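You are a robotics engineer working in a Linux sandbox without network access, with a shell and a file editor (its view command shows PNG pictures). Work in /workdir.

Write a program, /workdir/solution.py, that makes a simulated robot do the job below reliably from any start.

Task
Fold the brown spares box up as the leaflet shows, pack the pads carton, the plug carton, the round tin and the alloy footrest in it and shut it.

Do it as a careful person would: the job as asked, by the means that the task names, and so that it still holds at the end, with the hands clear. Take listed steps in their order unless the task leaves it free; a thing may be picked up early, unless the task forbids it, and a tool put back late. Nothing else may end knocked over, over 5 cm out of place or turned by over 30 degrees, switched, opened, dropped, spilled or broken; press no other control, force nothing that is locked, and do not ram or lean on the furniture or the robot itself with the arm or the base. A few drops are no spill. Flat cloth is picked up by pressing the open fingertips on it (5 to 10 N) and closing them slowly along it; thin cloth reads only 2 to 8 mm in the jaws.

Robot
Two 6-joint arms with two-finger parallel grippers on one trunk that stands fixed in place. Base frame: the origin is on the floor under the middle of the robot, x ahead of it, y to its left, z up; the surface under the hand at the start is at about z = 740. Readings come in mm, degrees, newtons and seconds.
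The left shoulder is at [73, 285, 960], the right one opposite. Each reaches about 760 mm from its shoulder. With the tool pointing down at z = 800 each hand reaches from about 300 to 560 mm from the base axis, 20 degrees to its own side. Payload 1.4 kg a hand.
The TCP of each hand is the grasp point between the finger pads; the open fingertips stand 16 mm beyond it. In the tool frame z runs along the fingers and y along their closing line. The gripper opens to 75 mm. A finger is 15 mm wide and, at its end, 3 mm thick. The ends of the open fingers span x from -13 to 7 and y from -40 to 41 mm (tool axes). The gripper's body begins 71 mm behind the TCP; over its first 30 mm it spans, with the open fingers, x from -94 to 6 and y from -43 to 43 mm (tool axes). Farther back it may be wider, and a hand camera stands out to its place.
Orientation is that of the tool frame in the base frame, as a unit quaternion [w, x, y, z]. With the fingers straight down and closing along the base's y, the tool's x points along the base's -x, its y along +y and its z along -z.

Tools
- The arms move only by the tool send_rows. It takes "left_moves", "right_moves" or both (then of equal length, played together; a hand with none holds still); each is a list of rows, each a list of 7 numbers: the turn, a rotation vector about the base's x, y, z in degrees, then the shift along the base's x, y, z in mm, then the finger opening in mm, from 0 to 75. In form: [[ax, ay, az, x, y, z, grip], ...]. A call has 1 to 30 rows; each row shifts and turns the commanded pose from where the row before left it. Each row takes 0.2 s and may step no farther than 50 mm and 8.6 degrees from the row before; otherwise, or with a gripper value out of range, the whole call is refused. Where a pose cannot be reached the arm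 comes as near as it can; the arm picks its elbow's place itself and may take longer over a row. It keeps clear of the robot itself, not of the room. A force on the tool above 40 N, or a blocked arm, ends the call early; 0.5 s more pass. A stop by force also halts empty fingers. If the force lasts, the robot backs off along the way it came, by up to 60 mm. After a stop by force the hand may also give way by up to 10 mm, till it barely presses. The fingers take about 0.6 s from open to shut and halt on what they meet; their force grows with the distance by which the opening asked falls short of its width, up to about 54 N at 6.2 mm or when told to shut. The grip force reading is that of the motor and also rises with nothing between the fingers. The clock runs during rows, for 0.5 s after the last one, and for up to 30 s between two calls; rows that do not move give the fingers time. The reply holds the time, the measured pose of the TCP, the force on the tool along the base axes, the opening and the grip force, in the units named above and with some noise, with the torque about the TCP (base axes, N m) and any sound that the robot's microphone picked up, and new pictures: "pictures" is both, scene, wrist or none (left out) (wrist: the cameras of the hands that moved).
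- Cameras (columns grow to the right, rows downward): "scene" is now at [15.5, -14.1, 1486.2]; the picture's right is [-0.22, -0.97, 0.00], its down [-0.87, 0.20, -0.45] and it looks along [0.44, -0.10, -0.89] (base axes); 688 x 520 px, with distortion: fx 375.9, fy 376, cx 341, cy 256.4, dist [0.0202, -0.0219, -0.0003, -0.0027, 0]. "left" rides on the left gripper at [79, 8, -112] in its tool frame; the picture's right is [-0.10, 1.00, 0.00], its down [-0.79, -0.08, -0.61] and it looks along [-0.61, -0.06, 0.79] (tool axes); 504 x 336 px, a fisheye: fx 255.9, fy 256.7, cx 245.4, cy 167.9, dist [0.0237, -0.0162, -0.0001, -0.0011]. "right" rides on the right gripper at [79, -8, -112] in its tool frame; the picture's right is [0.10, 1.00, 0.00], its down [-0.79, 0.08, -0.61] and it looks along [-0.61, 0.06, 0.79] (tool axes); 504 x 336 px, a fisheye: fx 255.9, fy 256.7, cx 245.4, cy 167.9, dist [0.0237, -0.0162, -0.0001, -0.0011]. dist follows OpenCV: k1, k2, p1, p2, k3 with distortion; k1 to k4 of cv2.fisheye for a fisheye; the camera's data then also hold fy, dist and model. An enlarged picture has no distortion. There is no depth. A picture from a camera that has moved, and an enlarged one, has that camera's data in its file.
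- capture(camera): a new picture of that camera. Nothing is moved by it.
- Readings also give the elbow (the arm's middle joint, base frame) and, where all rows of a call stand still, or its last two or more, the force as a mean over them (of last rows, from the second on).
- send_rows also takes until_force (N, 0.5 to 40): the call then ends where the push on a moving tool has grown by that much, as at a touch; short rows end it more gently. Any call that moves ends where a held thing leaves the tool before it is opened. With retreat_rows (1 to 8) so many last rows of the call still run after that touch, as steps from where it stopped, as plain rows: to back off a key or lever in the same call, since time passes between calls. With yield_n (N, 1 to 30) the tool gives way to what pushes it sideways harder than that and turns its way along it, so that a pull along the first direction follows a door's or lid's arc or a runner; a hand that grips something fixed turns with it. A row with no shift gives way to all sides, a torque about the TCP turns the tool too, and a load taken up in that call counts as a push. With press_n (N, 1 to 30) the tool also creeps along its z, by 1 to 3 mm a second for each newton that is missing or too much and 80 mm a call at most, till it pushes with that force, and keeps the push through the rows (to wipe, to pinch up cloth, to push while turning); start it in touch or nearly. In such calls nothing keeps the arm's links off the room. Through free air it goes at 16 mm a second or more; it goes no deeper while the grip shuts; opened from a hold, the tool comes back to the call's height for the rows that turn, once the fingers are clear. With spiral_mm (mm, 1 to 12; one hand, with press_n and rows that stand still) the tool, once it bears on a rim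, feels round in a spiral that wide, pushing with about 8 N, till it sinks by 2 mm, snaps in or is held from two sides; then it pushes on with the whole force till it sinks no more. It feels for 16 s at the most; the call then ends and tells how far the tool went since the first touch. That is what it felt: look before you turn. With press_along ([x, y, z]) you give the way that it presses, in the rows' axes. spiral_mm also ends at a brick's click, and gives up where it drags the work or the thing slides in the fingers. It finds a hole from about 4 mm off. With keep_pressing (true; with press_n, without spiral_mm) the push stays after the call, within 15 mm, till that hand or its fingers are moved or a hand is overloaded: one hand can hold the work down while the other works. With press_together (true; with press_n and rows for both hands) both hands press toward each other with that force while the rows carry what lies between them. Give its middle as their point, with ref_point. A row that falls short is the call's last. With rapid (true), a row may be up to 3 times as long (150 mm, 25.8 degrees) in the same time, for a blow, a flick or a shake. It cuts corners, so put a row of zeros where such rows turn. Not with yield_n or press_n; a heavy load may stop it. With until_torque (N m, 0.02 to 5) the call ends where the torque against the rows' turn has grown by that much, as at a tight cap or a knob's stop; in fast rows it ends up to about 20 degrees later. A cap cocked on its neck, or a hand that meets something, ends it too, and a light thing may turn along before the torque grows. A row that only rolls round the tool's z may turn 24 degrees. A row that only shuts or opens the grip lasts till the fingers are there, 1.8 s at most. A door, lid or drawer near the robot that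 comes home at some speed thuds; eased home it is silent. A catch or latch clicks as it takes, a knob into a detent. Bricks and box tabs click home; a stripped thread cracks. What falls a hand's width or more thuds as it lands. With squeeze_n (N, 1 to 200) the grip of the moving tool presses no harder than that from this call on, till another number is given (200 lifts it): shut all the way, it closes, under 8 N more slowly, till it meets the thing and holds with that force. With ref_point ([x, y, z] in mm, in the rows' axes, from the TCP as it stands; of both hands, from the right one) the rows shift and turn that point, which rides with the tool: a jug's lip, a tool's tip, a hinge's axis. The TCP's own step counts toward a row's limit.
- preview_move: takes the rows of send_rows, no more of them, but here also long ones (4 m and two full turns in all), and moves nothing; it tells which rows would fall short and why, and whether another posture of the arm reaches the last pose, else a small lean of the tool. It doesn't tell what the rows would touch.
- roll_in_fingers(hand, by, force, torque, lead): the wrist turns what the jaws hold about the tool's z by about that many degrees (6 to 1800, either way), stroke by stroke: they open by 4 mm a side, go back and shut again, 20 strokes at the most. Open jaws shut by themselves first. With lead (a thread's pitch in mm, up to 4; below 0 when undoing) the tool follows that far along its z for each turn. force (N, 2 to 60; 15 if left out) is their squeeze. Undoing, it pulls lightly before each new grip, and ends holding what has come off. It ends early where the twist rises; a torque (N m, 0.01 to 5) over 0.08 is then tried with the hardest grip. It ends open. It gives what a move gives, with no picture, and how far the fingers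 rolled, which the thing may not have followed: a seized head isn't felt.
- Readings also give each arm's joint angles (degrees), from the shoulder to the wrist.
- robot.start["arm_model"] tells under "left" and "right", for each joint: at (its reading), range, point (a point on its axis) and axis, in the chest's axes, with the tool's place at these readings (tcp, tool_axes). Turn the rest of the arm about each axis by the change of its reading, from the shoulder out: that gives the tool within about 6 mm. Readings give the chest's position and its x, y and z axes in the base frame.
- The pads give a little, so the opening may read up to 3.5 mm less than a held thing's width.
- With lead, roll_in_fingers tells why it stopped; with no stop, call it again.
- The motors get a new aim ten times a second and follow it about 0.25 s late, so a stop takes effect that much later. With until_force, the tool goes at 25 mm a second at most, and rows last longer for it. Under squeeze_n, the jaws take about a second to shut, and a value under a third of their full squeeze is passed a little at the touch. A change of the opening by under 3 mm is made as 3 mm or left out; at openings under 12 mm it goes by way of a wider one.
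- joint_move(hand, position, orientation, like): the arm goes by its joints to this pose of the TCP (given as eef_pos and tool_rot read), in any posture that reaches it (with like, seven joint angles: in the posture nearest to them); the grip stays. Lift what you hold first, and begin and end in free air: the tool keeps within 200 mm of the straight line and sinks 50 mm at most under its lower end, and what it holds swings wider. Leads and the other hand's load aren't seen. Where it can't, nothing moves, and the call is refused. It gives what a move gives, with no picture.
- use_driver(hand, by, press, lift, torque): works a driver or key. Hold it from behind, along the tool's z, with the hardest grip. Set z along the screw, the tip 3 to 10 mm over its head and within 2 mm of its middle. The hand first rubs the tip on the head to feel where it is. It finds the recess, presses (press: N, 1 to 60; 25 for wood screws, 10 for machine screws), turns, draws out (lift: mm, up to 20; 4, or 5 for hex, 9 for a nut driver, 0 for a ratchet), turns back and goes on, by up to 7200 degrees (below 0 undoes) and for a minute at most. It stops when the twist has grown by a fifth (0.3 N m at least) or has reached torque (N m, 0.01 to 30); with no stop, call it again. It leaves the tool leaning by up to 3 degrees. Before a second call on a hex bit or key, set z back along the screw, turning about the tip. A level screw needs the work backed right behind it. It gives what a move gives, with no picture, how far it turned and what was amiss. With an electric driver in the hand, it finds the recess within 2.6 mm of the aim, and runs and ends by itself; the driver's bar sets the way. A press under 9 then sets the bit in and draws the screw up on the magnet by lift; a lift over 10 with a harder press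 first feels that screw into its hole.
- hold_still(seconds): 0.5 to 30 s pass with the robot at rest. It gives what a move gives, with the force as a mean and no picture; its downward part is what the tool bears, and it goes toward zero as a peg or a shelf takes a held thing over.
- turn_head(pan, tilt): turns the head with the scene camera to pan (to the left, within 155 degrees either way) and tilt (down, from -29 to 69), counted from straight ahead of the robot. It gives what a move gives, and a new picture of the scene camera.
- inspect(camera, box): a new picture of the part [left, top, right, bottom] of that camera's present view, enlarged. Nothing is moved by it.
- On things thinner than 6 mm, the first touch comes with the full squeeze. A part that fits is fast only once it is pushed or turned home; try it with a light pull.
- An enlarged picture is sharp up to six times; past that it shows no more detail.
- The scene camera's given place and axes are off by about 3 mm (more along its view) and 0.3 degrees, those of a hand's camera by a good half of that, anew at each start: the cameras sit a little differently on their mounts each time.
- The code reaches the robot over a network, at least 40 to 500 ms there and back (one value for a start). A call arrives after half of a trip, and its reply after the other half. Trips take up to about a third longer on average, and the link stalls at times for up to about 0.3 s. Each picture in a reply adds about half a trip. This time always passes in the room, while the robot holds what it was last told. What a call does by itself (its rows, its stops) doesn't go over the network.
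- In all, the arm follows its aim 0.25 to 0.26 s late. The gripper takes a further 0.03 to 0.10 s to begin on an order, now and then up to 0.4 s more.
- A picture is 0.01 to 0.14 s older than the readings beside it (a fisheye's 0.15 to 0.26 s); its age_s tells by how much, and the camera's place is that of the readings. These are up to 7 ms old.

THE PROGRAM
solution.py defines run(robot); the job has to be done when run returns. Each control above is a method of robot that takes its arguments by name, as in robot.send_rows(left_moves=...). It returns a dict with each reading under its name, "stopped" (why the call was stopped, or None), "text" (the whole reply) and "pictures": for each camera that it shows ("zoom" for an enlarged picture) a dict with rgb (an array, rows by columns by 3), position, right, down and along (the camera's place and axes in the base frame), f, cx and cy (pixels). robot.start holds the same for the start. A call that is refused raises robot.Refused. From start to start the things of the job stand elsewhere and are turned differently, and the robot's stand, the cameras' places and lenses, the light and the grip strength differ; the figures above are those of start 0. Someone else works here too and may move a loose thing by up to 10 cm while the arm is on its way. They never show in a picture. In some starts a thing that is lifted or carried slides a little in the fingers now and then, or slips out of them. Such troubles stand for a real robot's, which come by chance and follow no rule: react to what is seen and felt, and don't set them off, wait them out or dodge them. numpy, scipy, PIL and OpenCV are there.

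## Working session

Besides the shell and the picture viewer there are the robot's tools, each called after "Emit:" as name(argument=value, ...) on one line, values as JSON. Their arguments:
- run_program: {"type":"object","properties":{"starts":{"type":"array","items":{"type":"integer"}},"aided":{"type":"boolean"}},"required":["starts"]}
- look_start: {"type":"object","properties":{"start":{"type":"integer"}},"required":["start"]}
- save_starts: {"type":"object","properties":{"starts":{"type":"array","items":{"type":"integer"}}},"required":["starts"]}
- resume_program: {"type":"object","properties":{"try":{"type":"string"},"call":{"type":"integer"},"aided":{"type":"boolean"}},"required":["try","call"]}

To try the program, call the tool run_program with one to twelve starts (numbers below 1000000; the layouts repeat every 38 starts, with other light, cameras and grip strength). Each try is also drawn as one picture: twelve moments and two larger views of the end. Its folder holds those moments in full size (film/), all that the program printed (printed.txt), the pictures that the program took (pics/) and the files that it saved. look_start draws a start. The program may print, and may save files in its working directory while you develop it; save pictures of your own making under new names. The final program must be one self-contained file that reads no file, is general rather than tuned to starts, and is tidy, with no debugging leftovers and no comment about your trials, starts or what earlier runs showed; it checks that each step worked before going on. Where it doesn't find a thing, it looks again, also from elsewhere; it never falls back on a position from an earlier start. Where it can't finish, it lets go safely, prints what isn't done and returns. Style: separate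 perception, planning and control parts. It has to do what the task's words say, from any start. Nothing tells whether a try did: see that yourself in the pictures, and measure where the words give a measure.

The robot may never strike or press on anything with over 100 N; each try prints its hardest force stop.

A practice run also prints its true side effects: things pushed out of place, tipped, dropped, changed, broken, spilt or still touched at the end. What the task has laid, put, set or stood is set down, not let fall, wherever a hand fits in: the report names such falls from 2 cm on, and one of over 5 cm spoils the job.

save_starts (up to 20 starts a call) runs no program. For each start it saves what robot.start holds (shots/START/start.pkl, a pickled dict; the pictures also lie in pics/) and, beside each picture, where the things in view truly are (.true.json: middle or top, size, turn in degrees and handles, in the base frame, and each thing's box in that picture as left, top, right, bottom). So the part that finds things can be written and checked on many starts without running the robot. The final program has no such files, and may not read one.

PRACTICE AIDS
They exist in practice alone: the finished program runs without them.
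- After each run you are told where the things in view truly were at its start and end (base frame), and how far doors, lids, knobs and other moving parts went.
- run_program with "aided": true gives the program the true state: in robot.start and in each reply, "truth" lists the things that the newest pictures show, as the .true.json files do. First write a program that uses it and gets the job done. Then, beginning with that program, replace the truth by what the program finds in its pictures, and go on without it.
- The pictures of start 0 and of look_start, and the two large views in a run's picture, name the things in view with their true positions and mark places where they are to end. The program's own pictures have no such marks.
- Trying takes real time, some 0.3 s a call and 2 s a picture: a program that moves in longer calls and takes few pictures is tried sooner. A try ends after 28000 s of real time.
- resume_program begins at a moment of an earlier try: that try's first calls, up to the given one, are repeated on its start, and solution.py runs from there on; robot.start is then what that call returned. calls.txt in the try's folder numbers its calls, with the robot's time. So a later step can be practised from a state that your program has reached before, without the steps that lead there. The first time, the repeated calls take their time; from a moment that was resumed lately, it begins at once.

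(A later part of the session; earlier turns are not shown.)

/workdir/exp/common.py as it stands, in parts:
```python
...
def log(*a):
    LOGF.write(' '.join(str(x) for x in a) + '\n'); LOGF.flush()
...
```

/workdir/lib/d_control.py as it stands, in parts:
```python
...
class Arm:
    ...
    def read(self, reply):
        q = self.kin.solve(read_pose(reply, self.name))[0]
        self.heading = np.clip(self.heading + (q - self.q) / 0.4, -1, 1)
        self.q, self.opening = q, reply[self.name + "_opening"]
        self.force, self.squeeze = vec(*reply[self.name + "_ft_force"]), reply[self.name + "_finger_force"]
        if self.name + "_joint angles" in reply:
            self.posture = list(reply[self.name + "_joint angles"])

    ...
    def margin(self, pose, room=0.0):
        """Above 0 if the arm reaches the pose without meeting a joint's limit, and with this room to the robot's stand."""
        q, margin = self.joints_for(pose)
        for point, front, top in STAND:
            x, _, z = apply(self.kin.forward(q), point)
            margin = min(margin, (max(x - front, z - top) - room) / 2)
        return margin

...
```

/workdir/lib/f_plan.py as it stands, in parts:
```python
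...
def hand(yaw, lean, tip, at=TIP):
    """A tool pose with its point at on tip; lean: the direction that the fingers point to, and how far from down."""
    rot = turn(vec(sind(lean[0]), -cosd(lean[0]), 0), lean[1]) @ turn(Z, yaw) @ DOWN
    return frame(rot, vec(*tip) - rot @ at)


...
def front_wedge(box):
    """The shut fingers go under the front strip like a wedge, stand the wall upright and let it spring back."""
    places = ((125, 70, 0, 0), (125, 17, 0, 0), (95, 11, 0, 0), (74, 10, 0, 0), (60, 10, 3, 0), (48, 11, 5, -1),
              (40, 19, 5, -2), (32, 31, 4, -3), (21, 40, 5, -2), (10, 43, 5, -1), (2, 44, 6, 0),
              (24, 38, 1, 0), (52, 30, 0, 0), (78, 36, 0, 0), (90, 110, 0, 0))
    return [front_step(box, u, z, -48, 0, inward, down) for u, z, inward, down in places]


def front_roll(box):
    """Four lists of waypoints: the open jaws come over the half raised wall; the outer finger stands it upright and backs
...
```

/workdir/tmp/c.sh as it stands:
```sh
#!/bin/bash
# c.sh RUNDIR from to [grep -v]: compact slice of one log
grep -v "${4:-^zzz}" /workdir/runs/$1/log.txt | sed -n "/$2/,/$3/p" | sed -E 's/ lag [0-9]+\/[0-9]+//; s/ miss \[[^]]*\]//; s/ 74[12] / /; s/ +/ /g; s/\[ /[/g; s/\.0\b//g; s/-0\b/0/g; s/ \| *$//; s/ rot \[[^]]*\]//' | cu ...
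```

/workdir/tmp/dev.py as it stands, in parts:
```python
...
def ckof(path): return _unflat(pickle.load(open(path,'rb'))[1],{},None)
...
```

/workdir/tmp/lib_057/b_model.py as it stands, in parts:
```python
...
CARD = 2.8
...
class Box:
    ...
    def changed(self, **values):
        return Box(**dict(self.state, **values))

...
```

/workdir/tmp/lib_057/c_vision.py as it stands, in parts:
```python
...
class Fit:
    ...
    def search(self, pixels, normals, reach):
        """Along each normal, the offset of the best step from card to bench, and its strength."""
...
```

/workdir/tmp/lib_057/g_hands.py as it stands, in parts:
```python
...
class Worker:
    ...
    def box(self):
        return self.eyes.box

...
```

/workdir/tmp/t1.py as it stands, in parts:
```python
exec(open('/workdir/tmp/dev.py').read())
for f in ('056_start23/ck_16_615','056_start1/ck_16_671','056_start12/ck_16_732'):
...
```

```bash
cd /workdir && cat tmp/dev.py | head -40; cat > tmp/reach_front.py <<'E'
exec(open('/workdir/tmp/dev.py').read())
import glob
for s in (1,12,23):
    job=ckof(sorted(glob.glob('/workdir/runs/057_start%d/ck_7_*.pkl'%s))[0])
    arm=job.right
    print('start',s,'box',[round(job.box[k]) for k in ('x','y','yaw')], 'base', arm.kin.base.round())
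    for yaw in (-6,2,10):
        print(' yaw',yaw)
        for y in (-10,10,30,50,70):
            row=[]
            for x in (340,355,370,385,400):
                b=job.box.changed(x=x,y=y,yaw=yaw)
                w=min(arm.margin(s_.pose) for s_ in front_wedge(b))
                r=min(arm.margin(s_.pose) for part in front_roll(b) for s_ in part)
                l=job.left.margin(b.pose @ hand(0, (-90, 20), (-35, 42, CARD)))
                row.append('%3.0f/%3.0f/%3.0f'%(w,r,l))
            print('  y',y,' '.join(row))
E
python3 tmp/reach_front.py; sed -n '/^class Kinematics/,/^def hand_parts/p' lib/a_geom.py
```

```text
import sys,glob,json,pickle,os
sys.path.insert(0,'/workdir/tmp')
from mont import mont
for f in sorted(glob.glob('/workdir/lib/[a-j]_*.py')): exec(compile(open(f).read(),f,'exec'))
np.set_printoptions(linewidth=200,suppress=True,precision=1)
TRUTH={}; log=print; truth_of=lambda r:{}; tell=seen=lambda *a,**k:None
def loadview(base):
    c=json.load(open(base+'.json')); c['rgb']=cv2.imread(base+'.png')[...,::-1].copy(); return View(c)
def startof(s): return pickle.load(open(f'/workdir/shots/{s%38}/start.pkl','rb'))
def truthof(s):
    T={}
    for c in ('scene','left','right'):
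        for t in json.load(open(f'/workdir/shots/{s%38}/pics/000_{c}.true.json'))['things']: T[t['name']]=t
    return T
class Stub:
    def __init__(s,n): s.start=startof(n); s.calls=0
def jobof(n): return Job(Stub(n))
def _unflat(o, seen, robot):
    if isinstance(o, tuple) and o and isinstance(o[0], str) and o[0][:1] == '@':
        if o[0] == '@robot': return robot
        if o[0] == '@ref': return seen[o[1]]
        x = seen[o[1]] = object.__new__(globals()[o[2]]); x.__dict__.update(_unflat(o[3], seen, robot)); return x
    if isinstance(o, dict): return {k: _unflat(v, seen, robot) for k, v in o.items()}
    if isinstance(o, (list, tuple)): return type(o)(_unflat(v, seen, robot) for v in o)
    return o
def ckof(path): return _unflat(pickle.load(open(path,'rb'))[1],{},None)
def draw(view,box,cam=None,fit=None,k=1.0,col=(0,255,0)):
    im=cv2.resize(view.rgb[...,::-1].copy(),None,fx=k,fy=k,interpolation=cv2.INTER_CUBIC)
    fr=box.frames()
    for n,p in PANELS.items():
        o=p.outline; pts=np.concatenate([np.linspace(a,b,8) for a,b in zip(o,np.roll(o,-1,0))])
        uv=(view.project(apply(fr[n],np.c_[pts,np.full(len(pts),CARD)]),cam)+0.5)*k-0.5
        cv2.polylines(im,[np.round(np.clip(uv,-5e3,5e3)*8).astype(np.int32)],True,col,1,cv2.LINE_AA,3)
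    if fit is not None and fit.count:
        for p,g in zip(fit.pixels,fit.good): cv2.circle(im,tuple(int(x) for x in (p+0.5)*k),1,(255,255,0) if g else (0,0,255),-1)
    return im
start 1 box [376, 20, 1] base [  60. -300.  919.]
 yaw -6
  y -10  -7/ -2/ 18   0/  5/ 26   8/ 13/ 33  15/ 21/ 41  23/ 27/ 48
  y 10  -7/ -2/ 18   0/  5/ 26   8/ 13/ 33  15/ 21/ 41  23/ 27/ 48
  y 30  -7/ -2/ 18   0/  6/ 26   8/ 13/ 33  15/ 21/ 41  23/ 27/ 48
  y 50  -7/ -2/ 18   0/  6/ 26   8/ 13/ 33  15/ 21/ 41  23/ 27/ 48
  y 70  -7/ -2/ 18   0/  6/ 26   8/ 13/ 33  15/ 21/ 41  23/ 27/ 48
 yaw 2
  y -10  13/ 12/ 12  21/ 19/ 20  28/ 27/ 27  36/ 34/ 35  38/ 38/ 42
  y 10  13/ 12/ 12  21/ 19/ 20  28/ 27/ 27  36/ 34/ 35  38/ 38/ 42
  y 30  13/ 12/ 12  21/ 19/ 20  28/ 27/ 27  36/ 34/ 35  38/ 38/ 42
  y 50  13/ 12/ 12  21/ 19/ 20  28/ 27/ 27  36/ 35/ 35  38/ 37/ 42
  y 70  13/ 12/ 12  21/ 20/ 20  29/ 27/ 27  36/ 35/ 35  38/ 34/ 42
 yaw 10
  y -10  28/ 18/  7  31/ 25/ 15  29/ 33/ 22  27/ 32/ 30  25/ 30/ 37
  y 10  28/ 18/  7  35/ 25/ 15  33/ 33/ 22  31/ 35/ 30  29/ 33/ 37
  y 30  28/ 18/  7  35/ 26/ 15  37/ 33/ 22  34/ 38/ 30  32/ 37/ 37
  y 50  28/ 18/  7  35/ 26/ 15  38/ 33/ 22  38/ 38/ 30  36/ 35/ 37
  y 70  28/ 18/  7  36/ 26/ 15  38/ 33/ 22  38/ 35/ 30  38/ 33/ 38
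start 12 box [368, 23, 3] base [  60. -300.  919.]
 yaw -6
  y -10  -3/  2/ 20   4/  9/ 28  12/ 17/ 35  20/ 24/ 43  27/ 30/ 51
  y 10  -3/  2/ 20   4/  9/ 28  12/ 17/ 35  20/ 24/ 43  27/ 30/ 51
  y 30  -3/  2/ 20   4/  9/ 28  12/ 17/ 35  20/ 24/ 43  27/ 30/ 51
  y 50  -3/  2/ 20   4/  9/ 28  12/ 17/ 35  19/ 24/ 43  27/ 30/ 51
  y 70  -3/  2/ 20   4/  9/ 28  12/ 17/ 35  19/ 24/ 43  27/ 30/ 51
 yaw 2
  y -10  17/ 14/ 14  24/ 22/ 22  32/ 29/ 29  39/ 37/ 37  38/ 40/ 44
  y 10  17/ 14/ 14  24/ 22/ 22  32/ 29/ 29  39/ 37/ 37  40/ 40/ 44
  y 30  17/ 14/ 14  24/ 22/ 22  32/ 29/ 29  39/ 37/ 37  40/ 39/ 44
  y 50  17/ 14/ 14  24/ 22/ 22  32/ 29/ 29  39/ 37/ 37  40/ 36/ 44
  y 70  17/ 14/ 14  24/ 22/ 22  32/ 29/ 29  39/ 36/ 37  40/ 34/ 44
 yaw 10
  y -10  31/ 20/  9  30/ 28/ 17  28/ 32/ 24  26/ 30/ 32  23/ 28/ 39
  y 10  31/ 20/  9  33/ 28/ 17  31/ 35/ 24  29/ 34/ 32  27/ 32/ 39
  y 30  31/ 20/  9  37/ 28/ 17  35/ 35/ 24  33/ 37/ 32  30/ 35/ 39
  y 50  31/ 20/  9  39/ 28/ 17  39/ 35/ 24  36/ 37/ 32  34/ 35/ 39
  y 70  31/ 20/  9  39/ 28/ 17  40/ 35/ 24  40/ 35/ 32  37/ 31/ 39
start 23 box [375, 19, 2] base [  60. -300.  919.]
 yaw -6
  y -10  -8/ -2/ 25  -0/  5/ 32   7/ 13/ 40  15/ 20/ 47  22/ 26/ 55
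  y 10  -8/ -2/ 25  -0/  5/ 32   7/ 13/ 40  15/ 20/ 47  23/ 26/ 55
  y 30  -8/ -2/ 25  -0/  5/ 32   8/ 13/ 40  15/ 20/ 47  23/ 26/ 55
  y 50  -7/ -2/ 25   0/  5/ 32   8/ 13/ 40  15/ 20/ 47  23/ 26/ 55
  y 70  -7/ -2/ 25   0/  5/ 32   8/ 13/ 40  15/ 20/ 47  23/ 26/ 55
 yaw 2
  y -10  13/ 10/ 19  20/ 18/ 26  28/ 25/ 34  35/ 33/ 41  41/ 41/ 49
  y 10  13/ 10/ 19  20/ 18/ 26  28/ 25/ 34  35/ 33/ 41  41/ 40/ 49
  y 30  13/ 10/ 19  20/ 18/ 26  28/ 25/ 34  35/ 33/ 41  41/ 40/ 49
  y 50  13/ 10/ 19  20/ 18/ 26  28/ 25/ 34  35/ 33/ 41  41/ 38/ 49
  y 70  13/ 10/ 19  20/ 18/ 26  28/ 25/ 34  35/ 33/ 41  41/ 36/ 49
 yaw 10
  y -10  27/ 16/ 14  33/ 24/ 22  31/ 32/ 29  29/ 34/ 37  27/ 32/ 44
  y 10  27/ 16/ 14  35/ 24/ 22  35/ 31/ 29  33/ 38/ 37  31/ 36/ 44
  y 30  27/ 16/ 14  35/ 24/ 22  39/ 31/ 29  37/ 39/ 37  34/ 39/ 44
  y 50  27/ 16/ 14  35/ 24/ 22  41/ 31/ 29  40/ 39/ 37  38/ 37/ 44
  y 70  27/ 16/ 14  35/ 24/ 22  41/ 31/ 29  41/ 36/ 37  41/ 33/ 44
class Kinematics:
    """Closed-form model of one arm, built from the robot's own description."""

    JOINTS = (0, 1, 3, 4, 5, 6)
    HOME = vec(0, 0, 90, 0, 90, 0)

    def __init__(self, model, chest):
        points = [vec(*model["point"][j]) + chest for j in self.JOINTS]
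        axes = [unit(model["axis"][j]) for j in self.JOINTS]
        tool = frame(np.array(model["tool_axes"], float).T, vec(*model["tcp"]) + chest)
        for n, j in enumerate(self.JOINTS):
            motion = about(points[n], axes[n], self.HOME[n] - model["at"][j])
            for k in range(n + 1, 6):
                points[k], axes[k] = apply(motion, points[k]), motion[:3, :3] @ axes[k]
            tool = motion @ tool
        self.points, self.axes = np.array(points), np.round(axes)
        self.tool = frame(np.round(tool[:3, :3]), tool[:3, 3])
        self.limits = np.array([model["range"][j] for j in self.JOINTS], float)
        self.base = self.points[0]
        self.wrist = vec(self.points[4][0], self.base[1], self.points[5][2])
        self.wrist_in_tool = apply(inverse(self.tool), self.wrist)

    def links(self, q):
        motions, motion = [], np.eye(4)
        for point, axis, angle in zip(self.points, self.axes, q - self.HOME):
            motion = motion @ about(point, axis, angle)
            motions.append(motion)
        return motions

    def forward(self, q):
        return self.links(q)[-1] @ self.tool

    def jacobian(self, q):
        """Tool shift (mm) and turn (degrees) per degree of each joint."""
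        motions = self.links(q)
        tcp = (motions[-1] @ self.tool)[:3, 3]
        columns = []
        for motion, point, axis in zip(motions, self.points, self.axes):
            axis = motion[:3, :3] @ axis
            columns.append(np.r_[np.radians(np.cross(axis, tcp - apply(motion, point))), axis])
        return np.array(columns).T

    def solve(self, pose):
        """Elbow-up joint angles for a tool pose, and the margin to the nearest limit (below 0: out of reach)."""
        wrist = apply(pose, self.wrist_in_tool) - self.base
        yaw = np.degrees(np.arctan2(wrist[1], wrist[0]))
        rot = turn(Z, -yaw) @ pose[:3, :3]
        side = np.degrees(np.arcsin(np.clip(rot[1, 2], -1, 1)))
        pitch = wrap(np.degrees(np.arctan2(-rot[2, 2], rot[0, 2])) - 45) + 45
        roll = (turn(Y, pitch) @ turn(Z, side)).T @ rot @ self.tool[:3, :3].T
        roll = np.degrees(np.arctan2(roll[2, 1], roll[1, 1]))
        shoulder = self.points[1] - self.base
        upper, fore = self.points[2] - self.points[1], self.points[3] - self.points[2]
        link = self.wrist[0] - self.points[3][0]
        out = np.hypot(wrist[0], wrist[1]) - link * cosd(pitch) - shoulder[0]
        up = wrist[2] + link * sind(pitch) - shoulder[2]
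        a, b, c = upper[2], np.hypot(fore[0], fore[2]), np.hypot(out, up)
        reach = min(c, a + b - 1e-3)
        bend = np.degrees(np.arccos(np.clip((reach ** 2 - a * a - b * b) / (2 * a * b), -1, 1)))
        q2 = np.degrees(np.arctan2(out, up) - np.arctan2(b * sind(bend), a + b * cosd(bend)))
        q3 = bend + np.degrees(np.arctan2(fore[2], fore[0]))
        q = vec(yaw * self.axes[0][2], q2, q3, wrap(pitch - q2 - q3 + 90),
                90 + side * self.axes[4][2], roll * self.axes[5][0])
        margin = min((q - self.limits[:, 0]).min(), (self.limits[:, 1] - q).min(), (a + b - c) / 2)
        return q, margin


class View:
    """A picture with its camera; pose is the camera's frame (right, down, along) in the world."""

    def __init__(self, data):
        self.rgb = np.asarray(data["rgb"])
        axes = np.array([data["right"], data["down"], data["along"]], float).T
        self.given = frame(Rotation.from_matrix(axes).as_matrix(), data["position"])
        self.pose = self.given
        self.focal = vec(data["f"], data.get("fy", data["f"]))
        self.centre = vec(data["cx"], data["cy"])
        self.model = data.get("model")
        self.dist = np.asarray(data.get("dist", np.zeros(5)), float)
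        self.size = vec(self.rgb.shape[1], self.rgb.shape[0])

    def project(self, points, pose=None):
        local = apply(inverse(self.pose if pose is None else pose), points)
        x, y, z = local[..., 0], local[..., 1], local[..., 2]
        k = self.dist
        if self.model == "fisheye":
            radius = np.maximum(np.hypot(x, y), 1e-9)
            t = np.arctan2(radius, z)
            t2 = np.minimum(t, 1.4) ** 2
            scale = t * (1 + t2 * (k[0] + t2 * (k[1] + t2 * (k[2] + t2 * k[3])))) / radius
            a, b = x * scale, y * scale
        else:
            z = np.maximum(z, 1.0)
            a, b = x / z, y / z
            r2 = np.minimum(a * a + b * b, 2.5)
            gain = 1 + r2 * (k[0] + r2 * (k[1] + r2 * k[4]))
            a, b = (a * gain + 2 * k[2] * a * b + k[3] * (r2 + 2 * a * a),
                    b * gain + k[2] * (r2 + 2 * b * b) + 2 * k[3] * a * b)
        return np.stack([a, b], -1) * self.focal + self.centre

    def rays(self, pixels):
        """Unit directions in the world of the given pixels."""
        flat = ((np.asarray(pixels, float) - self.centre) / self.focal).reshape(-1, 1, 2)
        if self.model == "fisheye":
            flat = cv2.fisheye.undistortPoints(flat, np.eye(3), self.dist[:4])
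        else:
            flat = cv2.undistortPoints(flat, np.eye(3), self.dist)
        rays = np.c_[flat.reshape(-1, 2), np.ones(len(flat))] @ self.pose[:3, :3].T
        return rays / np.linalg.norm(rays, axis=1, keepdims=True)

    def inside(self, pixels, border=0):
        ok = np.all((pixels >= border) & (pixels <= self.size - 1 - border), axis=-1)
        if self.model == "fisheye":
            ok &= np.linalg.norm((pixels - self.centre) / self.focal, axis=-1) < 1.03
        return ok

    def sample(self, image, pixels):
        pixels = np.asarray(pixels, np.float32)
        shape = pixels.shape[:-1]
        grid = pixels.reshape(-1, shape[-1], 2)
        values = cv2.remap(image, grid[..., 0].copy(), grid[..., 1].copy(), cv2.INTER_LINEAR,
                           borderMode=cv2.BORDER_REPLICATE)
        return values.reshape(shape + image.shape[2:])


def corners(xs, ys, zs):
    return [(x, y, z) for x in xs for y in ys for z in zs]


def hand_parts(opening):
```

```bash
cd /workdir && tmp/c.sh 057_start1 "roll the front" "GAVE" "follow\|palm" | cut -c1-150 | head -40; echo; tmp/c.sh 057_start17 "STEP raise the back" "CHECKPOINT 12" | cut -c1-170 | head -50
```

```text
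STEP roll the front wall and lock it 726.6
[736] hold l g 0 gF 41 tip [-40 41 -6] off [-5 -1 -8] F [-2 4 22] | near_back=89 
 look r True #317 n 113 sup 0.80 chi 2 box 375 19 1.1 (377 19 1) 
[742] wedged r g 0 gF 41 tip [3 -45 46] off [0 0 3] F [-4 -4 -1] | near_front=88 near_back=87 front=84 near=77 far_front=88 far=78 
[745] raised | near_front=78 front=40 far_front=77 
 look r True #321 n 173 sup 0.90 chi 9 box 376 17 0.9 (377 21 1) 
[750.6] risen r g 66.3 gF 2 tip [-18 -44 62] off [0 1 2] F [-2 -5 0] | near_front=85 inner=47 front=75 far_front=86 
[761.6] rolled z 31 r g 28.7 gF 5 tip [-2 -50 30] off [12 -5 -1] F [-5 -9 9]
[767.1] squeezed r g 8.9 gF 6 tip [-2 -48 34] off [3 -3 8] F [-6 -3 12] | near_front=88 top=-2 front=86 inner=20 near=72 far_front=88 
TROUBLE the right arm cannot reach [339. -67. 788.]
REFUSED it found no way there; nothing moved
TROUBLE the right arm cannot reach [337. -112. 802.]
REFUSED it found no way there; nothing moved
TROUBLE the right arm cannot reach [336. -111. 802.]
REFUSED it found no way there; nothing moved
TROUBLE the right arm cannot reach [336. -111. 802.]
GAVE UP roll the front wall and lock it

STEP raise the back wall 1550.9
[1558.6] hold r g 0 gF 36 tip [-20 -20 -1] off [0 0 -3] F [2 -3 18]
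 look l True #739 n 140 sup 0.77 chi 4 box 396 -90 4.4 (396 -87 4) flap 70(58)
[1568.3] got flap l g 2 gF 53 tip [2 311 21] off [2 2 -1] F [-6 2 2] | flap=71 
[1571.7] lifted l g 2 gF 53 tip [-3 224 180] off [-3 0 2] F [-6 7 -3] | flap=67 lid=12 
[1576.1] let go | (396 -85 4 0) flap=59 back=10 
 weak look 0.70 n 102
 look l True #745 n 132 sup 0.94 chi 4 box 392 -85 4.3 (396 -85 4) back 9(10)
[1580.9] back | lid=-1 
 look HEAD True #751 n 282 sup 0.88 chi 4 box 394 -83 4.6 (396 -85 4) back 9(10)
TROUBLE the back wall does not stay up
 look HEAD True #753 n 285 sup 0.89 chi 4 box 394 -83 4.6 (396 -85 4) 
[1597.8] hold r g 0 gF 37 tip [-23 -16 -1] off [-3 4 -4] F [-4 -4 19]
 look l True #758 n 117 sup 0.93 chi 9 box 392 -84 4.7 (396 -85 4) flap 64(59)
[1605.5] got flap l g 2 gF 53 tip [0 304 57] off [-1 -1 -2] F [1 0 2] | flap=65 
[1608.2] lifted l g 2 gF 53 tip [-3 223 180] off [-3 -2 2] F [-6 7 -4] | flap=62 lid=10 
[1613] let go | flap=59 back=12 
 look l True #764 n 121 sup 0.91 chi 11 box 389 -84 4.2 (396 -84 4) back 10(12)
[1616.3] back
 look HEAD True #770 n 281 sup 0.88 chi 11 box 394 -81 4.6 (396 -84 4) back 12(12)
TROUBLE the back wall does not stay up
 look HEAD True #772 n 273 sup 0.85 chi 11 box 394 -82 4.7 (396 -84 4) 
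[1632.9] hold r g 0 gF 37 tip [-22 -17 -1] off [-2 3 -4] F [-3 -5 19] | (396 -83 4 0) lid=-1 
 look l True #777 n 107 sup 0.88 chi 8 box 391 -82 4.5 (396 -83 4) flap 65(59)
[1640.2] got flap l g 2 gF 53 tip [-1 302 65] off [-1 -1 -2] F [1 0 1] | flap=66 
[1643] lifted l g 2 gF 53 tip [-3 224 178] off [-3 -1 0] F [-6 7 -3] | flap=64 lid=10 
[1647.4] let go | (396 -81 5 0) flap=59 
 look l True #783 n 107 sup 0.72 chi 1 box 390 -81 4.5 (396 -81 5) back 12(13)
[1655.7] upright l g 0 gF 39 tip [383 -21 890] off [-3 -1 1] F [-7 5 1] | lid=17 back=90 
[1662.6] back | near_back=91 lid=3 
 look HEAD True #793 n 220 sup 0.80 chi 1 box 395 -78 4.7 (397 -81 5) back 35(90)
CHECKPOINT 12 793
```

```bash
cd /workdir && tmp/c.sh 057_start12 "STEP fold the near side" "CHECKPOINT 6" | cut -c1-150 | head -70; grep -h TROUBLE runs/05[67]_start*/log.txt | sort | uniq -c | sort -rn
```

```text
STEP fold the near side up 400.8
[413.1] drag [[-1, -2, 0]] | (390 123 4 0) 
[415.4] dragged
 look l True #179 n 99 sup 0.86 chi 42 box 386 123 4.1 (390 123 4) 
 look l True #181 n 136 sup 0.93 chi 3 box 386 124 4.3 (390 123 4) 
[424.8] shut l g 57.4 gF 16 tip [-6 1 0] off [4 1 -3] F [-5 -2 19] | (387 123 4 0) 
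[428.1] lever 42 52 l g 33.9 gF 0 tip [0 1 -4] off [-4 1 -12] F [-2 0 16] | (385 123 4 0) near=3 
[433.3] near
 look l True #189 n 135 sup 0.92 chi 3 box 381 126 4.2 (385 123 4) near 2(3)
[441.4] shut l g 58.8 gF 15 tip [-7 -2 0] off [4 -2 -2] F [-6 -2 20] | (382 123 4 0) 
[444.7] lever 42 52 l g 33 gF 0 tip [-1 -1 -3] off [-5 -1 -13] F [-1 1 15] | (379 122 4 0) 
[449.9] near
 look l True #197 n 137 sup 0.95 chi 1 box 375 126 3.8 (379 123 4) near 7(4)
[457.7] drag [[1, -4, 0]] | (398 121 4 0) 
[460.1] dragged
 look l True #203 n 96 sup 0.81 chi 17 box 396 121 4 (398 121 4) 
 look l True #205 n 132 sup 0.92 chi 0 box 394 122 4.3 (398 121 4) 
[469.9] shut l g 59.1 gF 16 tip [-8 0 0] off [4 0 -3] F [-6 -1 21] | (395 121 4 0) 
[473.1] lever 44 52 l g 32.8 gF 0 tip [-1 0 -4] off [-4 0 -13] F [-3 1 15] | (392 120 4 0) 
[478.3] near
 look l True #213 n 134 sup 0.93 chi 1 box 389 123 4.1 (392 120 4) near 9(4)
[486.2] shut l g 58 gF 14 tip [-6 0 0] off [5 0 -3] F [-6 -1 19] | (388 120 4 0) 
[490.2] lever 46 51 l g 30.8 gF 0 tip [1 0 -4] off [-3 0 -14] F [-3 1 15] | (386 119 4 0) 
[495.6] near
 look l True #221 n 136 sup 0.94 chi 1 box 383 123 3.8 (386 120 4) near 6(4)
[503.9] shut l g 58.5 gF 16 tip [-6 -1 0] off [5 -1 -3] F [-6 1 21] | (382 120 3 0) 
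[507.3] lever 46 51 l g 31.9 gF 0 tip [-2 -1 -4] off [-6 -1 -14] F [-2 1 15]
[512.7] near
 look l True #229 n 134 sup 0.94 chi 0 box 377 123 3.5 (381 120 3) near 5(4)
[520.7] drag [[3, -3, 0]] | (397 119 4 0) 
[523.1] dragged
 look l True #235 n 101 sup 0.83 chi 12 box 394 119 4 (397 119 4) 
 look l True #237 n 133 sup 0.93 chi 1 box 394 120 4.1 (397 119 4) 
[532.5] shut l g 57.4 gF 16 tip [-6 0 0] off [5 0 -3] F [-5 1 21] | (393 119 4 0) 
[535.7] lever 42 52 l g 32.5 gF 0 tip [3 1 -4] off [-1 1 -14] F [-2 1 16]
[540.9] near
 look l True #245 n 135 sup 0.94 chi 0 box 389 122 3.9 (392 120 4) near 7(4)
[549.1] shut l g 58.8 gF 15 tip [-7 0 0] off [4 0 -3] F [-6 -1 19] | (388 120 4 0) 
[552.5] lever 46 51 l g 32.2 gF 0 tip [2 -1 -5] off [-1 -1 -15] F [-3 0 15]
[558] near | (390 120 4 0) 
 look l True #253 n 136 sup 0.94 chi 1 box 387 122 4.2 (390 120 4) near 7(4)
[566.2] shut l g 57.7 gF 17 tip [-5 -1 0] off [5 -1 -3] F [-5 -2 21] | (385 119 4 0) 
[569.6] lever 46 51 l g 31.1 gF 0 tip [5 -1 -5] off [1 -1 -15] F [-3 1 14] | (383 120 4 0) 
[575] near
 look l True #261 n 134 sup 0.92 chi 0 box 380 123 4.7 (384 121 4) near 6(4)
[581.8] shut l g 54.3 gF 15 tip [-3 -1 0] off [6 -1 -3] F [-6 0 20] | (380 120 4 0) near=5 
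[585.2] lever 46 51 l g 31.6 gF 0 tip [5 -1 -4] off [1 -1 -14] F [-2 0 15] | (377 120 4 0) 
[590.7] near | (380 120 5 0) 
 look l True #269 n 136 sup 0.94 chi 0 box 376 123 5.1 (380 120 5) near 8(5)
[598.7] drag [[0, -3, 0]] | (399 119 5 0) 
[601.1] dragged
 look l True #275 n 96 sup 0.82 chi 12 box 397 119 5.1 (399 119 5) 
 look l True #277 n 131 sup 0.92 chi 3 box 395 120 5.6 (399 119 5) 
[610.6] shut l g 58 gF 16 tip [-7 0 0] off [4 0 -3] F [-6 -1 19] | (395 119 5 0) 
[613.9] lever 44 51 l g 32.5 gF 0 tip [1 0 -5] off [-2 0 -14] F [-3 1 15] | far=82 
[619.1] near
 look l True #285 n 135 sup 0.94 chi 0 box 392 122 5.7 (395 119 5) near 8(7)
[627.4] shut l g 56.8 gF 16 tip [-5 0 0] off [5 0 -3] F [-6 -2 20] | (391 119 5 0) near=7 
[630.8] lever 46 51 l g 31.4 gF 0 tip [4 1 -5] off [1 0 -15] F [-4 2 15] | (389 119 6 0) near=5 
[636.3] near | (391 120 6 0) 
 look l True #293 n 133 sup 0.92 chi 2 box 387 123 6.3 (391 120 6) near 4(5)
[644.4] shut l g 55.7 gF 15 tip [-5 0 0] off [5 0 -3] F [-2 -2 19] | (387 120 6 0) 
[647.6] lever 42 52 l g 32.5 gF 0 tip [3 -2 -4] off [-1 -2 -14] F [-3 2 16] | (385 119 6 0) 
[652.9] near | (387 120 6 0) 
 look l True #301 n 137 sup 0.95 chi 0 box 384 123 6.3 (387 120 6) near 6(5)
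[661.4] shut l g 57.1 gF 15 tip [-6 -2 0] off [5 -2 -3] F [-4 -3 19] | (383 119 6 0) 
[665.4] lever 46 51 l g 47.6 gF 16 tip [0 -3 -4] off [2 -3 -8] F [-4 1 17] | (385 119 6 0) near=50 
[670.8] near | near=20 
 look l True #309 n 136 sup 0.94 chi 3 box 382 123 6.3 (385 120 6) near 18(20)
[679.1] shut l g 52.6 gF 12 tip [-4 -2 0] off [5 -2 -3] F [-5 -2 20] | (381 119 6 0) 
     15 TROUBLE the near_front ear does not stay in
     15 TROUBLE the front wall has not locked
     12 TROUBLE the box is not seen clearly
      8 TROUBLE the near_back ear does not stay in
      6 TROUBLE the right arm cannot reach [ 336. -111.  802.]
      4 TROUBLE the right arm cannot reach [ 334. -115.  791.]
      4 TROUBLE the lid does not stay shut
      3 TROUBLE the right arm was stopped on its way
      3 TROUBLE the left arm cannot reach [459. -42. 925.]
      3 TROUBLE the far_back ear has not gone flat
      3 TROUBLE the bench cannot be cleared
      2 TROUBLE the right arm cannot reach [ 335. -116.  791.]
      2 TROUBLE the left arm cannot reach [453. -75. 925.]
      2 TROUBLE the left arm cannot reach [444. -77. 925.]
      2 TROUBLE the back wall does not stay up
      1 TROUBLE the right arm cannot reach [339. -67. 788.]
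      1 TROUBLE the right arm cannot reach [336. -66. 786.]
      1 TROUBLE the right arm cannot reach [ 435. -374.  860.]
      1 TROUBLE the right arm cannot reach [ 425. -319.  835.]
      1 TROUBLE the right arm cannot reach [ 337. -112.  802.]
      1 TROUBLE the right arm cannot reach [ 334. -116.  791.]
      1 TROUBLE the right arm cannot reach [ 332. -476.  851.]
      1 TROUBLE the right arm cannot reach [ 331. -471.  851.]
      1 TROUBLE the near_back ear has not gone flat
      1 TROUBLE the near panel does not stay up
      1 TROUBLE the fingers did not get under the front wall
```

```bash
cd /workdir && cat > tmp/levers.py <<'E'
import re,sys,glob
for f in sorted(glob.glob('/workdir/runs/%s_start*/log.txt'%sys.argv[1])):
    out=[];
    for l in open(f):
        if l.startswith('STEP'): out.append('|'+l.split()[3][:5] if 'lid\'s' not in l else '|'+l.split()[4][:4])
        m=re.search(r' shut l g ([\d.]+) gF (\d+) tip \[\s*(-?\d+)\s+(-?\d+)\s+(-?\d+)',l)
        if m: g=m[1]
        m=re.search(r' lever (\d+) (\d+) l g ([\d.]+) gF (\d+)',l)
        if m: out.append('%s%d'%('L' if int(m[4])>3 else 'x',float(g)))
        if ' pinch l' in l: out.append('P')
    s=' '.join(out); s=re.sub(r'\|\w+ (?=\|)','',s)
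    print(f.split('/')[3],s)
E
python3 tmp/levers.py "05[67]"; tmp/c.sh 057_start12 "STEP fold the near side" "CHECKPOINT 6" | cut -c1-150 | tail -22;  grep -E " shut| lever" runs/057_start12/log.txt | cut -c1-150 | head -30
```

```text
056_start0 |inner L53 L53 P |far x62 L60 x44 P |near x56 x55 L49 L45 P |ears
056_start1 |inner L57 L54 L43 |far x59 x59 x57 L57 x41 P |near x59 x46 x59 x57 x58 L50 L48 P |flap x53 L55 L37 P |far x53 x53 L53 P |near x50 L51 L39 P |lid
056_start11 |inner L58 L55 P |far x59 L59 x47 x41 P |near x61 L60 L56 P |ears
056_start12 |inner L57 L54 P |far x59 x59 L58 L49 P |near x59 x58 x57 L57 L44 P |flap x52 x51 L53 L48 P |far x50 L43 L38 P |near x50 x44 x49 L48 L39 P |lid
056_start17 |bench
056_start23 |inner L57 L54 x42 |far x62 L60 x51 P |near x58 L58 L55 x46 P |flap x54 L54 L48 P |far x55 L56 L48 x38 P |near x49 L50 L43 P |lid
056_start24 |inner L58 L54 x41 |far x57 L57 x51 L52 P |near x65 L63 L67 L70 L73 L54 x42 P |front
056_start28 |inner L56 L55 P |far x58 x58 L59 P |near x57 L51 L51 P |ears
056_start3 |inner L59 L58 P |far x58 L59 L54 P |near x60 x59 x59 L57 P |ears
056_start9 |bench
057_start0 |inner L53 L53 P |far x62 L61 P |near x56 x45 L55 L53 x45 P |ears
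057_start1 |inner L54 L54 P |far x58 x59 L58 P |near x57 x59 x57 L57 x43 P |front
057_start11 |inner L57 L56 P |far x58 x60 x59 L58 P |near x60 L61 L52 x41 P |front
057_start12 |inner L56 L55 P |far x59 L59 x45 P |near x57 x58 x59 x58 x58 x57 x58 x57 x54 x58 x56 x55 L57 L52 x41 P P |front
057_start17 |inner L56 L56 P |far x59 x57 x55 L56 P |near x70 x65 x61 L58 L59 L61 P |flap x53 L54 L50 P |far x54 x53 L51 x40 P |near x54 x52 L51 L39 P |lid
057_start23 |inner L56 L55 P |far x60 L60 x54 P |near x56 x55 x56 L56 L51 x44 P |front
057_start24 |inner L57 L55 x42 |far x58 L56 L52 P |near x68 x60 L61 L63 L46 P |front
057_start28 |inner L57 L54 x41 |far x59 L58 L54 x43 P |near x49 x58 x57 L49 L49 P |front
057_start3 |inner L58 L56 P |far x59 L60 L57 P |near x61 L60 L56 x44 P |ears
057_start9 |inner L56 L55 P |far x58 x59 L58 P |near x59 x59 L58 P |front
 look l False #349 n 90 sup 0.53 chi 15 box 400 122 7.5 (407 120 8) near 57(70) far 83(68)
 look HEAD True #352 n 299 sup 0.70 chi 15 box 402 122 8.6 (407 120 8) near 52(70) far 83(68)
 weak look 0.68 n 113
 weak look 0.54 n 90
 look l False #354 n 90 sup 0.54 chi 15 box 402 122 8.6 (407 120 8) near 52(70) far 83(68)
[773.3] shut l g 34.4 gF 0 tip [-5 -2 0] off [4 -2 -3] F [-6 2 12] | (402 119 8 0) 
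[775.7] pinch l g 2.2 gF 49 tip [-1 -1 0] off [4 -1 -3] F [-4 2 14] | (399 118 8 0) near=91 
[779.9] bent 52 l g 4.2 gF 57 tip [-11 -5 -1] off [-6 -5 -4] F [-6 0 19] | (408 121 745 6 2) near=133 
[785.4] near | (410 123 9 0) near=74 
 weak look 0.62 n 105
 weak look 0.54 n 94
 look l False #363 n 94 sup 0.54 chi 15 box 402 122 8.6 (410 123 9) near 52(74) far 83(68)
 look HEAD True #366 n 352 sup 0.87 chi 15 box 406 125 9.6 (410 123 9) near 86(74) far 83(68)
 weak look 0.64 n 107
 weak look 0.50 n 83
 look l False #368 n 83 sup 0.50 chi 15 box 406 125 9.6 (410 123 9) near 86(74) far 83(68)
[810.7] hold r g 0 gF 41 tip [-14 -105 3] off [-4 5 0] F [-6 -8 24]
[813.5] over l g 0 gF 44 tip [-37 -2 31] off [-3 -2 2] F [-1 0 10] | near=137 near_front=-3 near_back=-2 
[815.5] pressed l g 0 gF 44 tip [-42 -3 27] off [-4 -3 3] F [-4 -1 16] | near=144 near_front=-15 near_back=-15 
[820.8] near | near=81 near_front=-3 near_back=-3 
 look l True #380 n 98 sup 0.77 chi 67 box 410 122 9.5 (410 123 9) near 75(81) far 83(68)
CHECKPOINT 6 380
[248.0] shut l g 56.0 gF 17 tip [-9 -1 -3] off [ 2 -1 -6] rot [-0 0 0] F [-2 1 21] lag 58/6 | (377 144 742 9 0) 
[251.3] lever 42 50 l g 46.8 gF 16 tip [-1 -4 -3] off [ 1 -4 -6] rot [-3 1 -1] F [-2 3 17] lag 61/12 | inner=43 top=6 
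[264.4] shut l g 55.2 gF 15 tip [-10  2 -4] off [ 1 2 -6] rot [-0 -0 -0] F [ 4 -6 21] lag 55/6 | (377 148 742 9 0) top=1 
[268.0] lever 48 48 l g 40.9 gF 12 tip [ 1 -2 -1] off [ 2 -2 -7] rot [-5 1 -2] F [-2 5 22] lag 70/15 | inner=76 
[282.3] shut l g 31.9 gF 2 tip [-6 2 -2] off [-2 2 -4] rot [ 1 -1 -1] F [-2 -0 13] lag 20/2 | (377 149 742 9 0) inner=52 
[313.8] shut l g 59.4 gF 14 tip [-8 -3 -4] off [ 3 -3 -6] rot [-0 -1 -0] F [ 6 -3 20] lag 50/7 | (361 130 741 7 0) 
[317.1] lever 42 52 l g 34.2 gF 0 tip [ 1 -3 -1] off [ -3 -3 -10] rot [ 1 -2 -0] F [-5 -1 22] lag 67/14 | (364 130 741 7 0) far=8 
[330.4] shut l g 59.6 gF 15 tip [-8 -2 -4] off [ 3 -2 -6] rot [ 0 -0 -0] F [ 5 -2 20] lag 49/6 | (365 131 741 7 0) 
[334.3] lever 48 51 l g 48.2 gF 14 tip [ 1 -1 -1] off [ 3 -1 -5] rot [ 1 -3 0] F [-4 -2 19] lag 69/15 | far=61 
[347.7] shut l g 45.6 gF 6 tip [-7 -3 -3] off [-2 -3 -6] rot [-0 0 0] F [ 3 -2 22] lag 45/5 | (365 131 741 7 0) far=45 
[351.1] lever 48 48 l g 31.1 gF 0 tip [ 0 -2 -0] off [ -3 -2 -10] rot [ 0 -1 -0] F [-5 -1 18] lag 62/13 | (370 133 741 6 0) far=109 
[365.4] shut l g 32.8 gF 1 tip [-6 -2 -2] off [ 2 -2 -4] rot [-0 -0 0] F [ 3 0 12] lag 21/3 | (373 133 741 6 0) far=60 
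[424.8] shut l g 57.4 gF 16 tip [-6 1 0] off [ 4 1 -3] rot [ 1 1 -0] F [-5 -2 19] lag 25/4 | (387 123 741 4 0) 
[428.1] lever 42 52 l g 33.9 gF 0 tip [-0 1 -4] off [ -4  1 -12] rot [0 1 0] F [-2 -0 16] lag 23/6 | (385 123 741 4 0) near=3 
[441.4] shut l g 58.8 gF 15 tip [-7 -2 0] off [ 4 -2 -2] rot [ 1 1 -0] F [-6 -2 20] lag 25/4 | (382 123 741 4 0) 
[444.7] lever 42 52 l g 33.0 gF 0 tip [-1 -1 -3] off [ -5 -1 -13] rot [ 0 1 -0] F [-1 1 15] lag 23/5 | (379 122 741 4 0) 
[469.9] shut l g 59.1 gF 16 tip [-8 -0 -0] off [ 4 -0 -3] rot [1 1 0] F [-6 -1 21] lag 28/4 | (395 121 741 4 0) 
[473.1] lever 44 52 l g 32.8 gF 0 tip [-1 0 -4] off [ -4  0 -13] rot [ 0 1 -0] F [-3 1 15] lag 24/6 | (392 120 741 4 0) 
[486.2] shut l g 58.0 gF 14 tip [-6 0 -0] off [ 5 -0 -3] rot [ 1 1 -0] F [-6 -1 19] lag 26/4 | (388 120 741 4 0) 
[490.2] lever 46 51 l g 30.8 gF 0 tip [ 1 0 -4] off [ -3  0 -14] rot [0 1 0] F [-3 1 15] lag 24/6 | (386 119 741 4 0) 
[503.9] shut l g 58.5 gF 16 tip [-6 -1 -0] off [ 5 -1 -3] rot [ 1 1 -0] F [-6 1 21] lag 26/4 | (382 120 741 3 0) 
[507.3] lever 46 51 l g 31.9 gF 0 tip [-2 -1 -4] off [ -6 -1 -14] rot [ 0 0 -0] F [-2 1 15] lag 24/6 |  
[532.5] shut l g 57.4 gF 16 tip [-6 0 -0] off [ 5 0 -3] rot [ 1 1 -0] F [-5 1 21] lag 28/4 | (393 119 741 4 0) 
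[535.7] lever 42 52 l g 32.5 gF 0 tip [ 3 1 -4] off [ -1  1 -14] rot [0 1 0] F [-2 1 16] lag 25/6 |  
[549.1] shut l g 58.8 gF 15 tip [-7 0 -0] off [ 4 0 -3] rot [ 1 1 -0] F [-6 -1 19] lag 27/4 | (388 120 741 4 0) 
[552.5] lever 46 51 l g 32.2 gF 0 tip [ 2 -1 -5] off [ -1 -1 -15] rot [1 2 0] F [-3 0 15] lag 26/7 |  
[566.2] shut l g 57.7 gF 17 tip [-5 -1 -0] off [ 5 -1 -3] rot [ 1 1 -0] F [-5 -2 21] lag 26/4 | (385 119 741 4 0) 
[569.6] lever 46 51 l g 31.1 gF 0 tip [ 5 -1 -5] off [ 1 -1 -15] rot [1 2 0] F [-3 1 14] lag 27/8 | (383 120 741 4 0) 
[581.8] shut l g 54.3 gF 15 tip [-3 -1 -0] off [ 6 -1 -3] rot [ 1 1 -0] F [-6 -0 20] lag 25/4 | (380 120 741 4 0) near=5 
[585.2] lever 46 51 l g 31.6 gF 0 tip [ 5 -1 -4] off [ 1 -1 -14] rot [1 2 0] F [-2 0 15] lag 27/7 | (377 120 741 4 0) 
```

```bash
cd /workdir && for s in 057_start12 057_start3 056_start24 057_start23; do echo == $s; tmp/c.sh $s "STEP fold the near side" "CHECKPOINT 7" | grep -B3 -A1 -E "far=[0-7][0-9]|near=6[0-9]" | cut -c1-150 | head -24; done; sed -n '/^def hand_parts/,/^def clearance/p' lib/a_geom.py
```

```text
== 057_start12
 look HEAD True #322 n 362 sup 0.84 chi 1 box 379 122 6.3 (384 120 6) 
 look l True #324 n 157 sup 0.88 chi 8 box 380 122 6.4 (384 120 6) 
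[706.7] shut l g 41.7 gF 2 tip [-4 -2 1] off [3 -2 -2] F [-3 1 14] | (380 119 6 0) near=41 
[710.9] lever 54 41 l g 25.8 gF 0 tip [-3 -1 -6] off [-4 -1 -15] F [-4 0 15] | near=115 far=57 far_back=-6 
[716.4] near | (382 119 6 0) near=58 far=66 
 look l True #332 n 137 sup 0.74 chi 17 box 377 124 6.6 (382 119 6) near 58(58) far 83(66)
--
[737.5] shut l g 34.7 gF 0 tip [-5 -1 0] off [6 -1 -3] F [-4 1 12] | (400 117 7 0) 
[739.9] pinch l g 2.2 gF 57 tip [0 0 0] off [4 0 -3] F [-4 1 14] | (397 116 8 0) near=91 
[744.2] bent 52 l g 4.5 gF 57 tip [-10 -4 -1] off [-5 -4 -3] F [-10 2 18] | (405 119 745 5 2) near=133 
[749.7] near | (407 120 8 0) near=70 far=68 
 weak look 0.69 n 111
--
[926.9] left near_back | near_back=94 near=79 
 stance (1, 0) 31
 look l True #415 n 109 sup 0.96 chi 13 box 375 20 2.6 (377 21 2) far 83(68)
[934] got far_back l g 0 gF 40 tip [91 122 30] off [3 3 -3] F [0 0 3] | (377 21 2 0) far=66 
[936.2] left far_back | far_back=-10 
 look l True #420 n 103 sup 0.92 chi 14 box 374 21 2.9 (377 21 2) far 83(66) far_back 1(-10)
[941.7] got far_back l g 0 gF 41 tip [112 123 43] off [24 4 9] F [2 2 5] | far_back=-8 far=64 
[943.9] left far_back | far_back=1 far=80 
== 057_start3
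 look l True #177 n 122 sup 0.92 chi 2 box 390 124 4.6 (389 127 4) near 34(37)
 look l True #179 n 164 sup 0.90 chi 3 box 389 123 4.5 (389 127 4) 
[419.3] shut l g 44.4 gF 3 tip [-6 -2 3] off [2 -2 0] F [-4 0 11] | (387 127 4 0) near=40 
[423.6] lever 54 40 l g 24.2 gF 0 tip [-6 -2 -1] off [-7 -2 -11] F [-2 1 15] | near=116 far=60 
[429.1] near | near=58 far=66 
 look l True #187 n 144 sup 0.79 chi 15 box 387 127 5.3 (388 127 5) near 58(58) far 83(66)
[437.4] shut l g 39.2 gF 0 tip [-7 -4 2] off [7 -4 -1] F [-4 0 14] | (385 126 5 0) 
[439.8] pinch l g 2.2 gF 51 tip [-3 -3 3] off [2 -3 0] F [-4 0 12] | near=90 
[444.1] bent 54 l g 5.3 gF 51 tip [-10 -6 5] off [-4 -6 3] F [-7 0 19] | (388 128 746 3 3) near=134 far=63 far_back=-7 
[449.6] near | (390 130 6 0) near=71 far=66 
 look l True #196 n 123 sup 0.72 chi 20 box 390 126 6.4 (390 130 6) near 70(71) far 83(66)
--
[545.3] hold r g 0 gF 39 tip [-13 -100 5] off [-3 5 2] F [1 -5 23]
 stance (-1, 0) 23
 look l True #235 n 74 sup 0.73 chi 28 box 372 20 2.9 (368 28 3) far 83(66)
[553.1] got near_back l g 0 gF 39 tip [-92 122 31] off [-3 3 -2] F [0 1 2] | (371 28 1 0) near_back=-1 near=63 
[555.3] left near_back | (367 28 3 0) 
== 056_start24
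[674.5] left near_back | near_back=76 near=82 
[681.5] swept near_back l g 26.1 gF 1 tip [-93 45 34] off [3 -3 2] F [-4 5 2] | (371 23 0 0) near_back=159 near=75 
[684.1] flat near_back l g 9.1 gF 24 tip [-90 47 34] off [8 -1 1] F [5 -3 0] | near_back=172 near=86 
[686.2] left near_back | near_back=96 near=69 
TROUBLE the near_back ear has not gone flat
--
[733.6] hold r g 0 gF 41 tip [-13 -100 -1] off [-3 5 -3] F [-1 -5 22]
[740.2] swept near_back l g 25.9 gF 0 tip [-91 43 33] off [3 -4 1] F [-3 4 2] | near_back=159 near=76 
[742.7] flat near_back l g 8.8 gF 28 tip [-89 45 33] off [8 -2 1] F [6 -4 -1] | near_back=172 near=87 
[744.8] left near_back | near_back=100 near=69 
 stance (1, 14) 32
--
[751.3] got far_back l g 2.1 gF 54 tip [89 121 32] off [0 1 -2] F [-3 2 2] | far_back=12 
[758.1] turned far_back l g 2.1 gF 54 tip [76 53 33] off [-1 2 -2] F [-5 4 0] | far_back=149 
[764.6] left far_back | far_back=75 
[770.9] swept far_back l g 25.6 gF 0 tip [91 46 34] off [-2 -2 2] F [-8 6 1] | far_back=159 far=79 
[773.4] flat far_back l g 9.4 gF 16 tip [93 47 34] off [-4 -1 2] F [-6 3 1] | far_back=172 far=88 
== 057_start23
[517.8] near | (386 128 -5 0) near=18 
 look l True #193 n 141 sup 0.95 chi 0 box 381 128 -4.2 (386 128 -5) near 18(18)
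[527.7] shut l g 51.7 gF 14 tip [-3 -4 4] off [5 -4 2] F [-4 -2 20] | (382 128 -5 0) 
[531.9] lever 42 49 l g 46.2 gF 16 tip [-3 -3 1] off [-1 -2 -3] F [-2 0 17] | near=66 
[537.7] near | (384 128 -5 0) near=33 
--
[585.1] shut l g 37.8 gF 1 tip [-5 -2 4] off [3 -2 2] F [-5 -1 11] | (402 121 -4 0) 
[587.9] pinch l g 2.1 gF 43 tip [-1 -1 5] off [3 -1 2] F [-5 0 14] | near=90 
[592.6] bent 44 l g 3.8 gF 53 tip [-15 -3 1] off [-10 -3 -2] F [-9 2 18] | (412 121 -5 0) near=126 
[598.8] near | near=68 
 look l True #227 n 143 sup 0.86 chi 2 box 408 118 -5.1 (412 122 -4) near 62(68)
--
[705.2] hold r g 0 gF 42 tip [-13 -106 -1] off [-3 -1 -4] F [0 -6 24] | far=83 
 stance (-1, 0) 28
 look l True #261 n 63 sup 0.77 chi 13 box 375 24 0.5 (381 27 1) 
[715.6] got near_back l g 0 gF 44 tip [-92 120 29] off [-4 1 -4] F [-2 1 2] | near_front=-4 near=61 
[718.2] left near_back
def hand_parts(opening):
    """The hand as convex point sets in the tool frame: two fingers, body, wrist, camera."""
    fingers = []
    for s in (-1, 1):
        inner = s * opening / 2
        fingers.append(corners((-3, 6), (inner, inner + 3 * s), (16,))
                       + corners((-60, 8), (inner, inner + 22 * s), (-55,))
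                       + corners((-92, 8), (inner, inner + 22 * s), (-71,)))
    return [np.array(part, float) for part in fingers + [
        corners((-94, 8), (-52, 52), (-66, -101)),
        corners((-78, -10), (-34, 34), (-101, -200)),
        corners((68, 100), (-22, 22), (-106, -138)) + corners((-12,), (-8, 8), (-112, -130))]]


def gap(a, b):
    """Distance between two convex point sets; 0 if they overlap."""
    points = (a[:, None] - b[None]).reshape(-1, 3)
    weights = nnls(np.vstack([points.T, np.full(len(points), 1e4)]), vec(0, 0, 0, 1e4), maxiter=2000)[0]
    return np.linalg.norm(weights @ points)


def clearance(these, those, enough=60.0):
```

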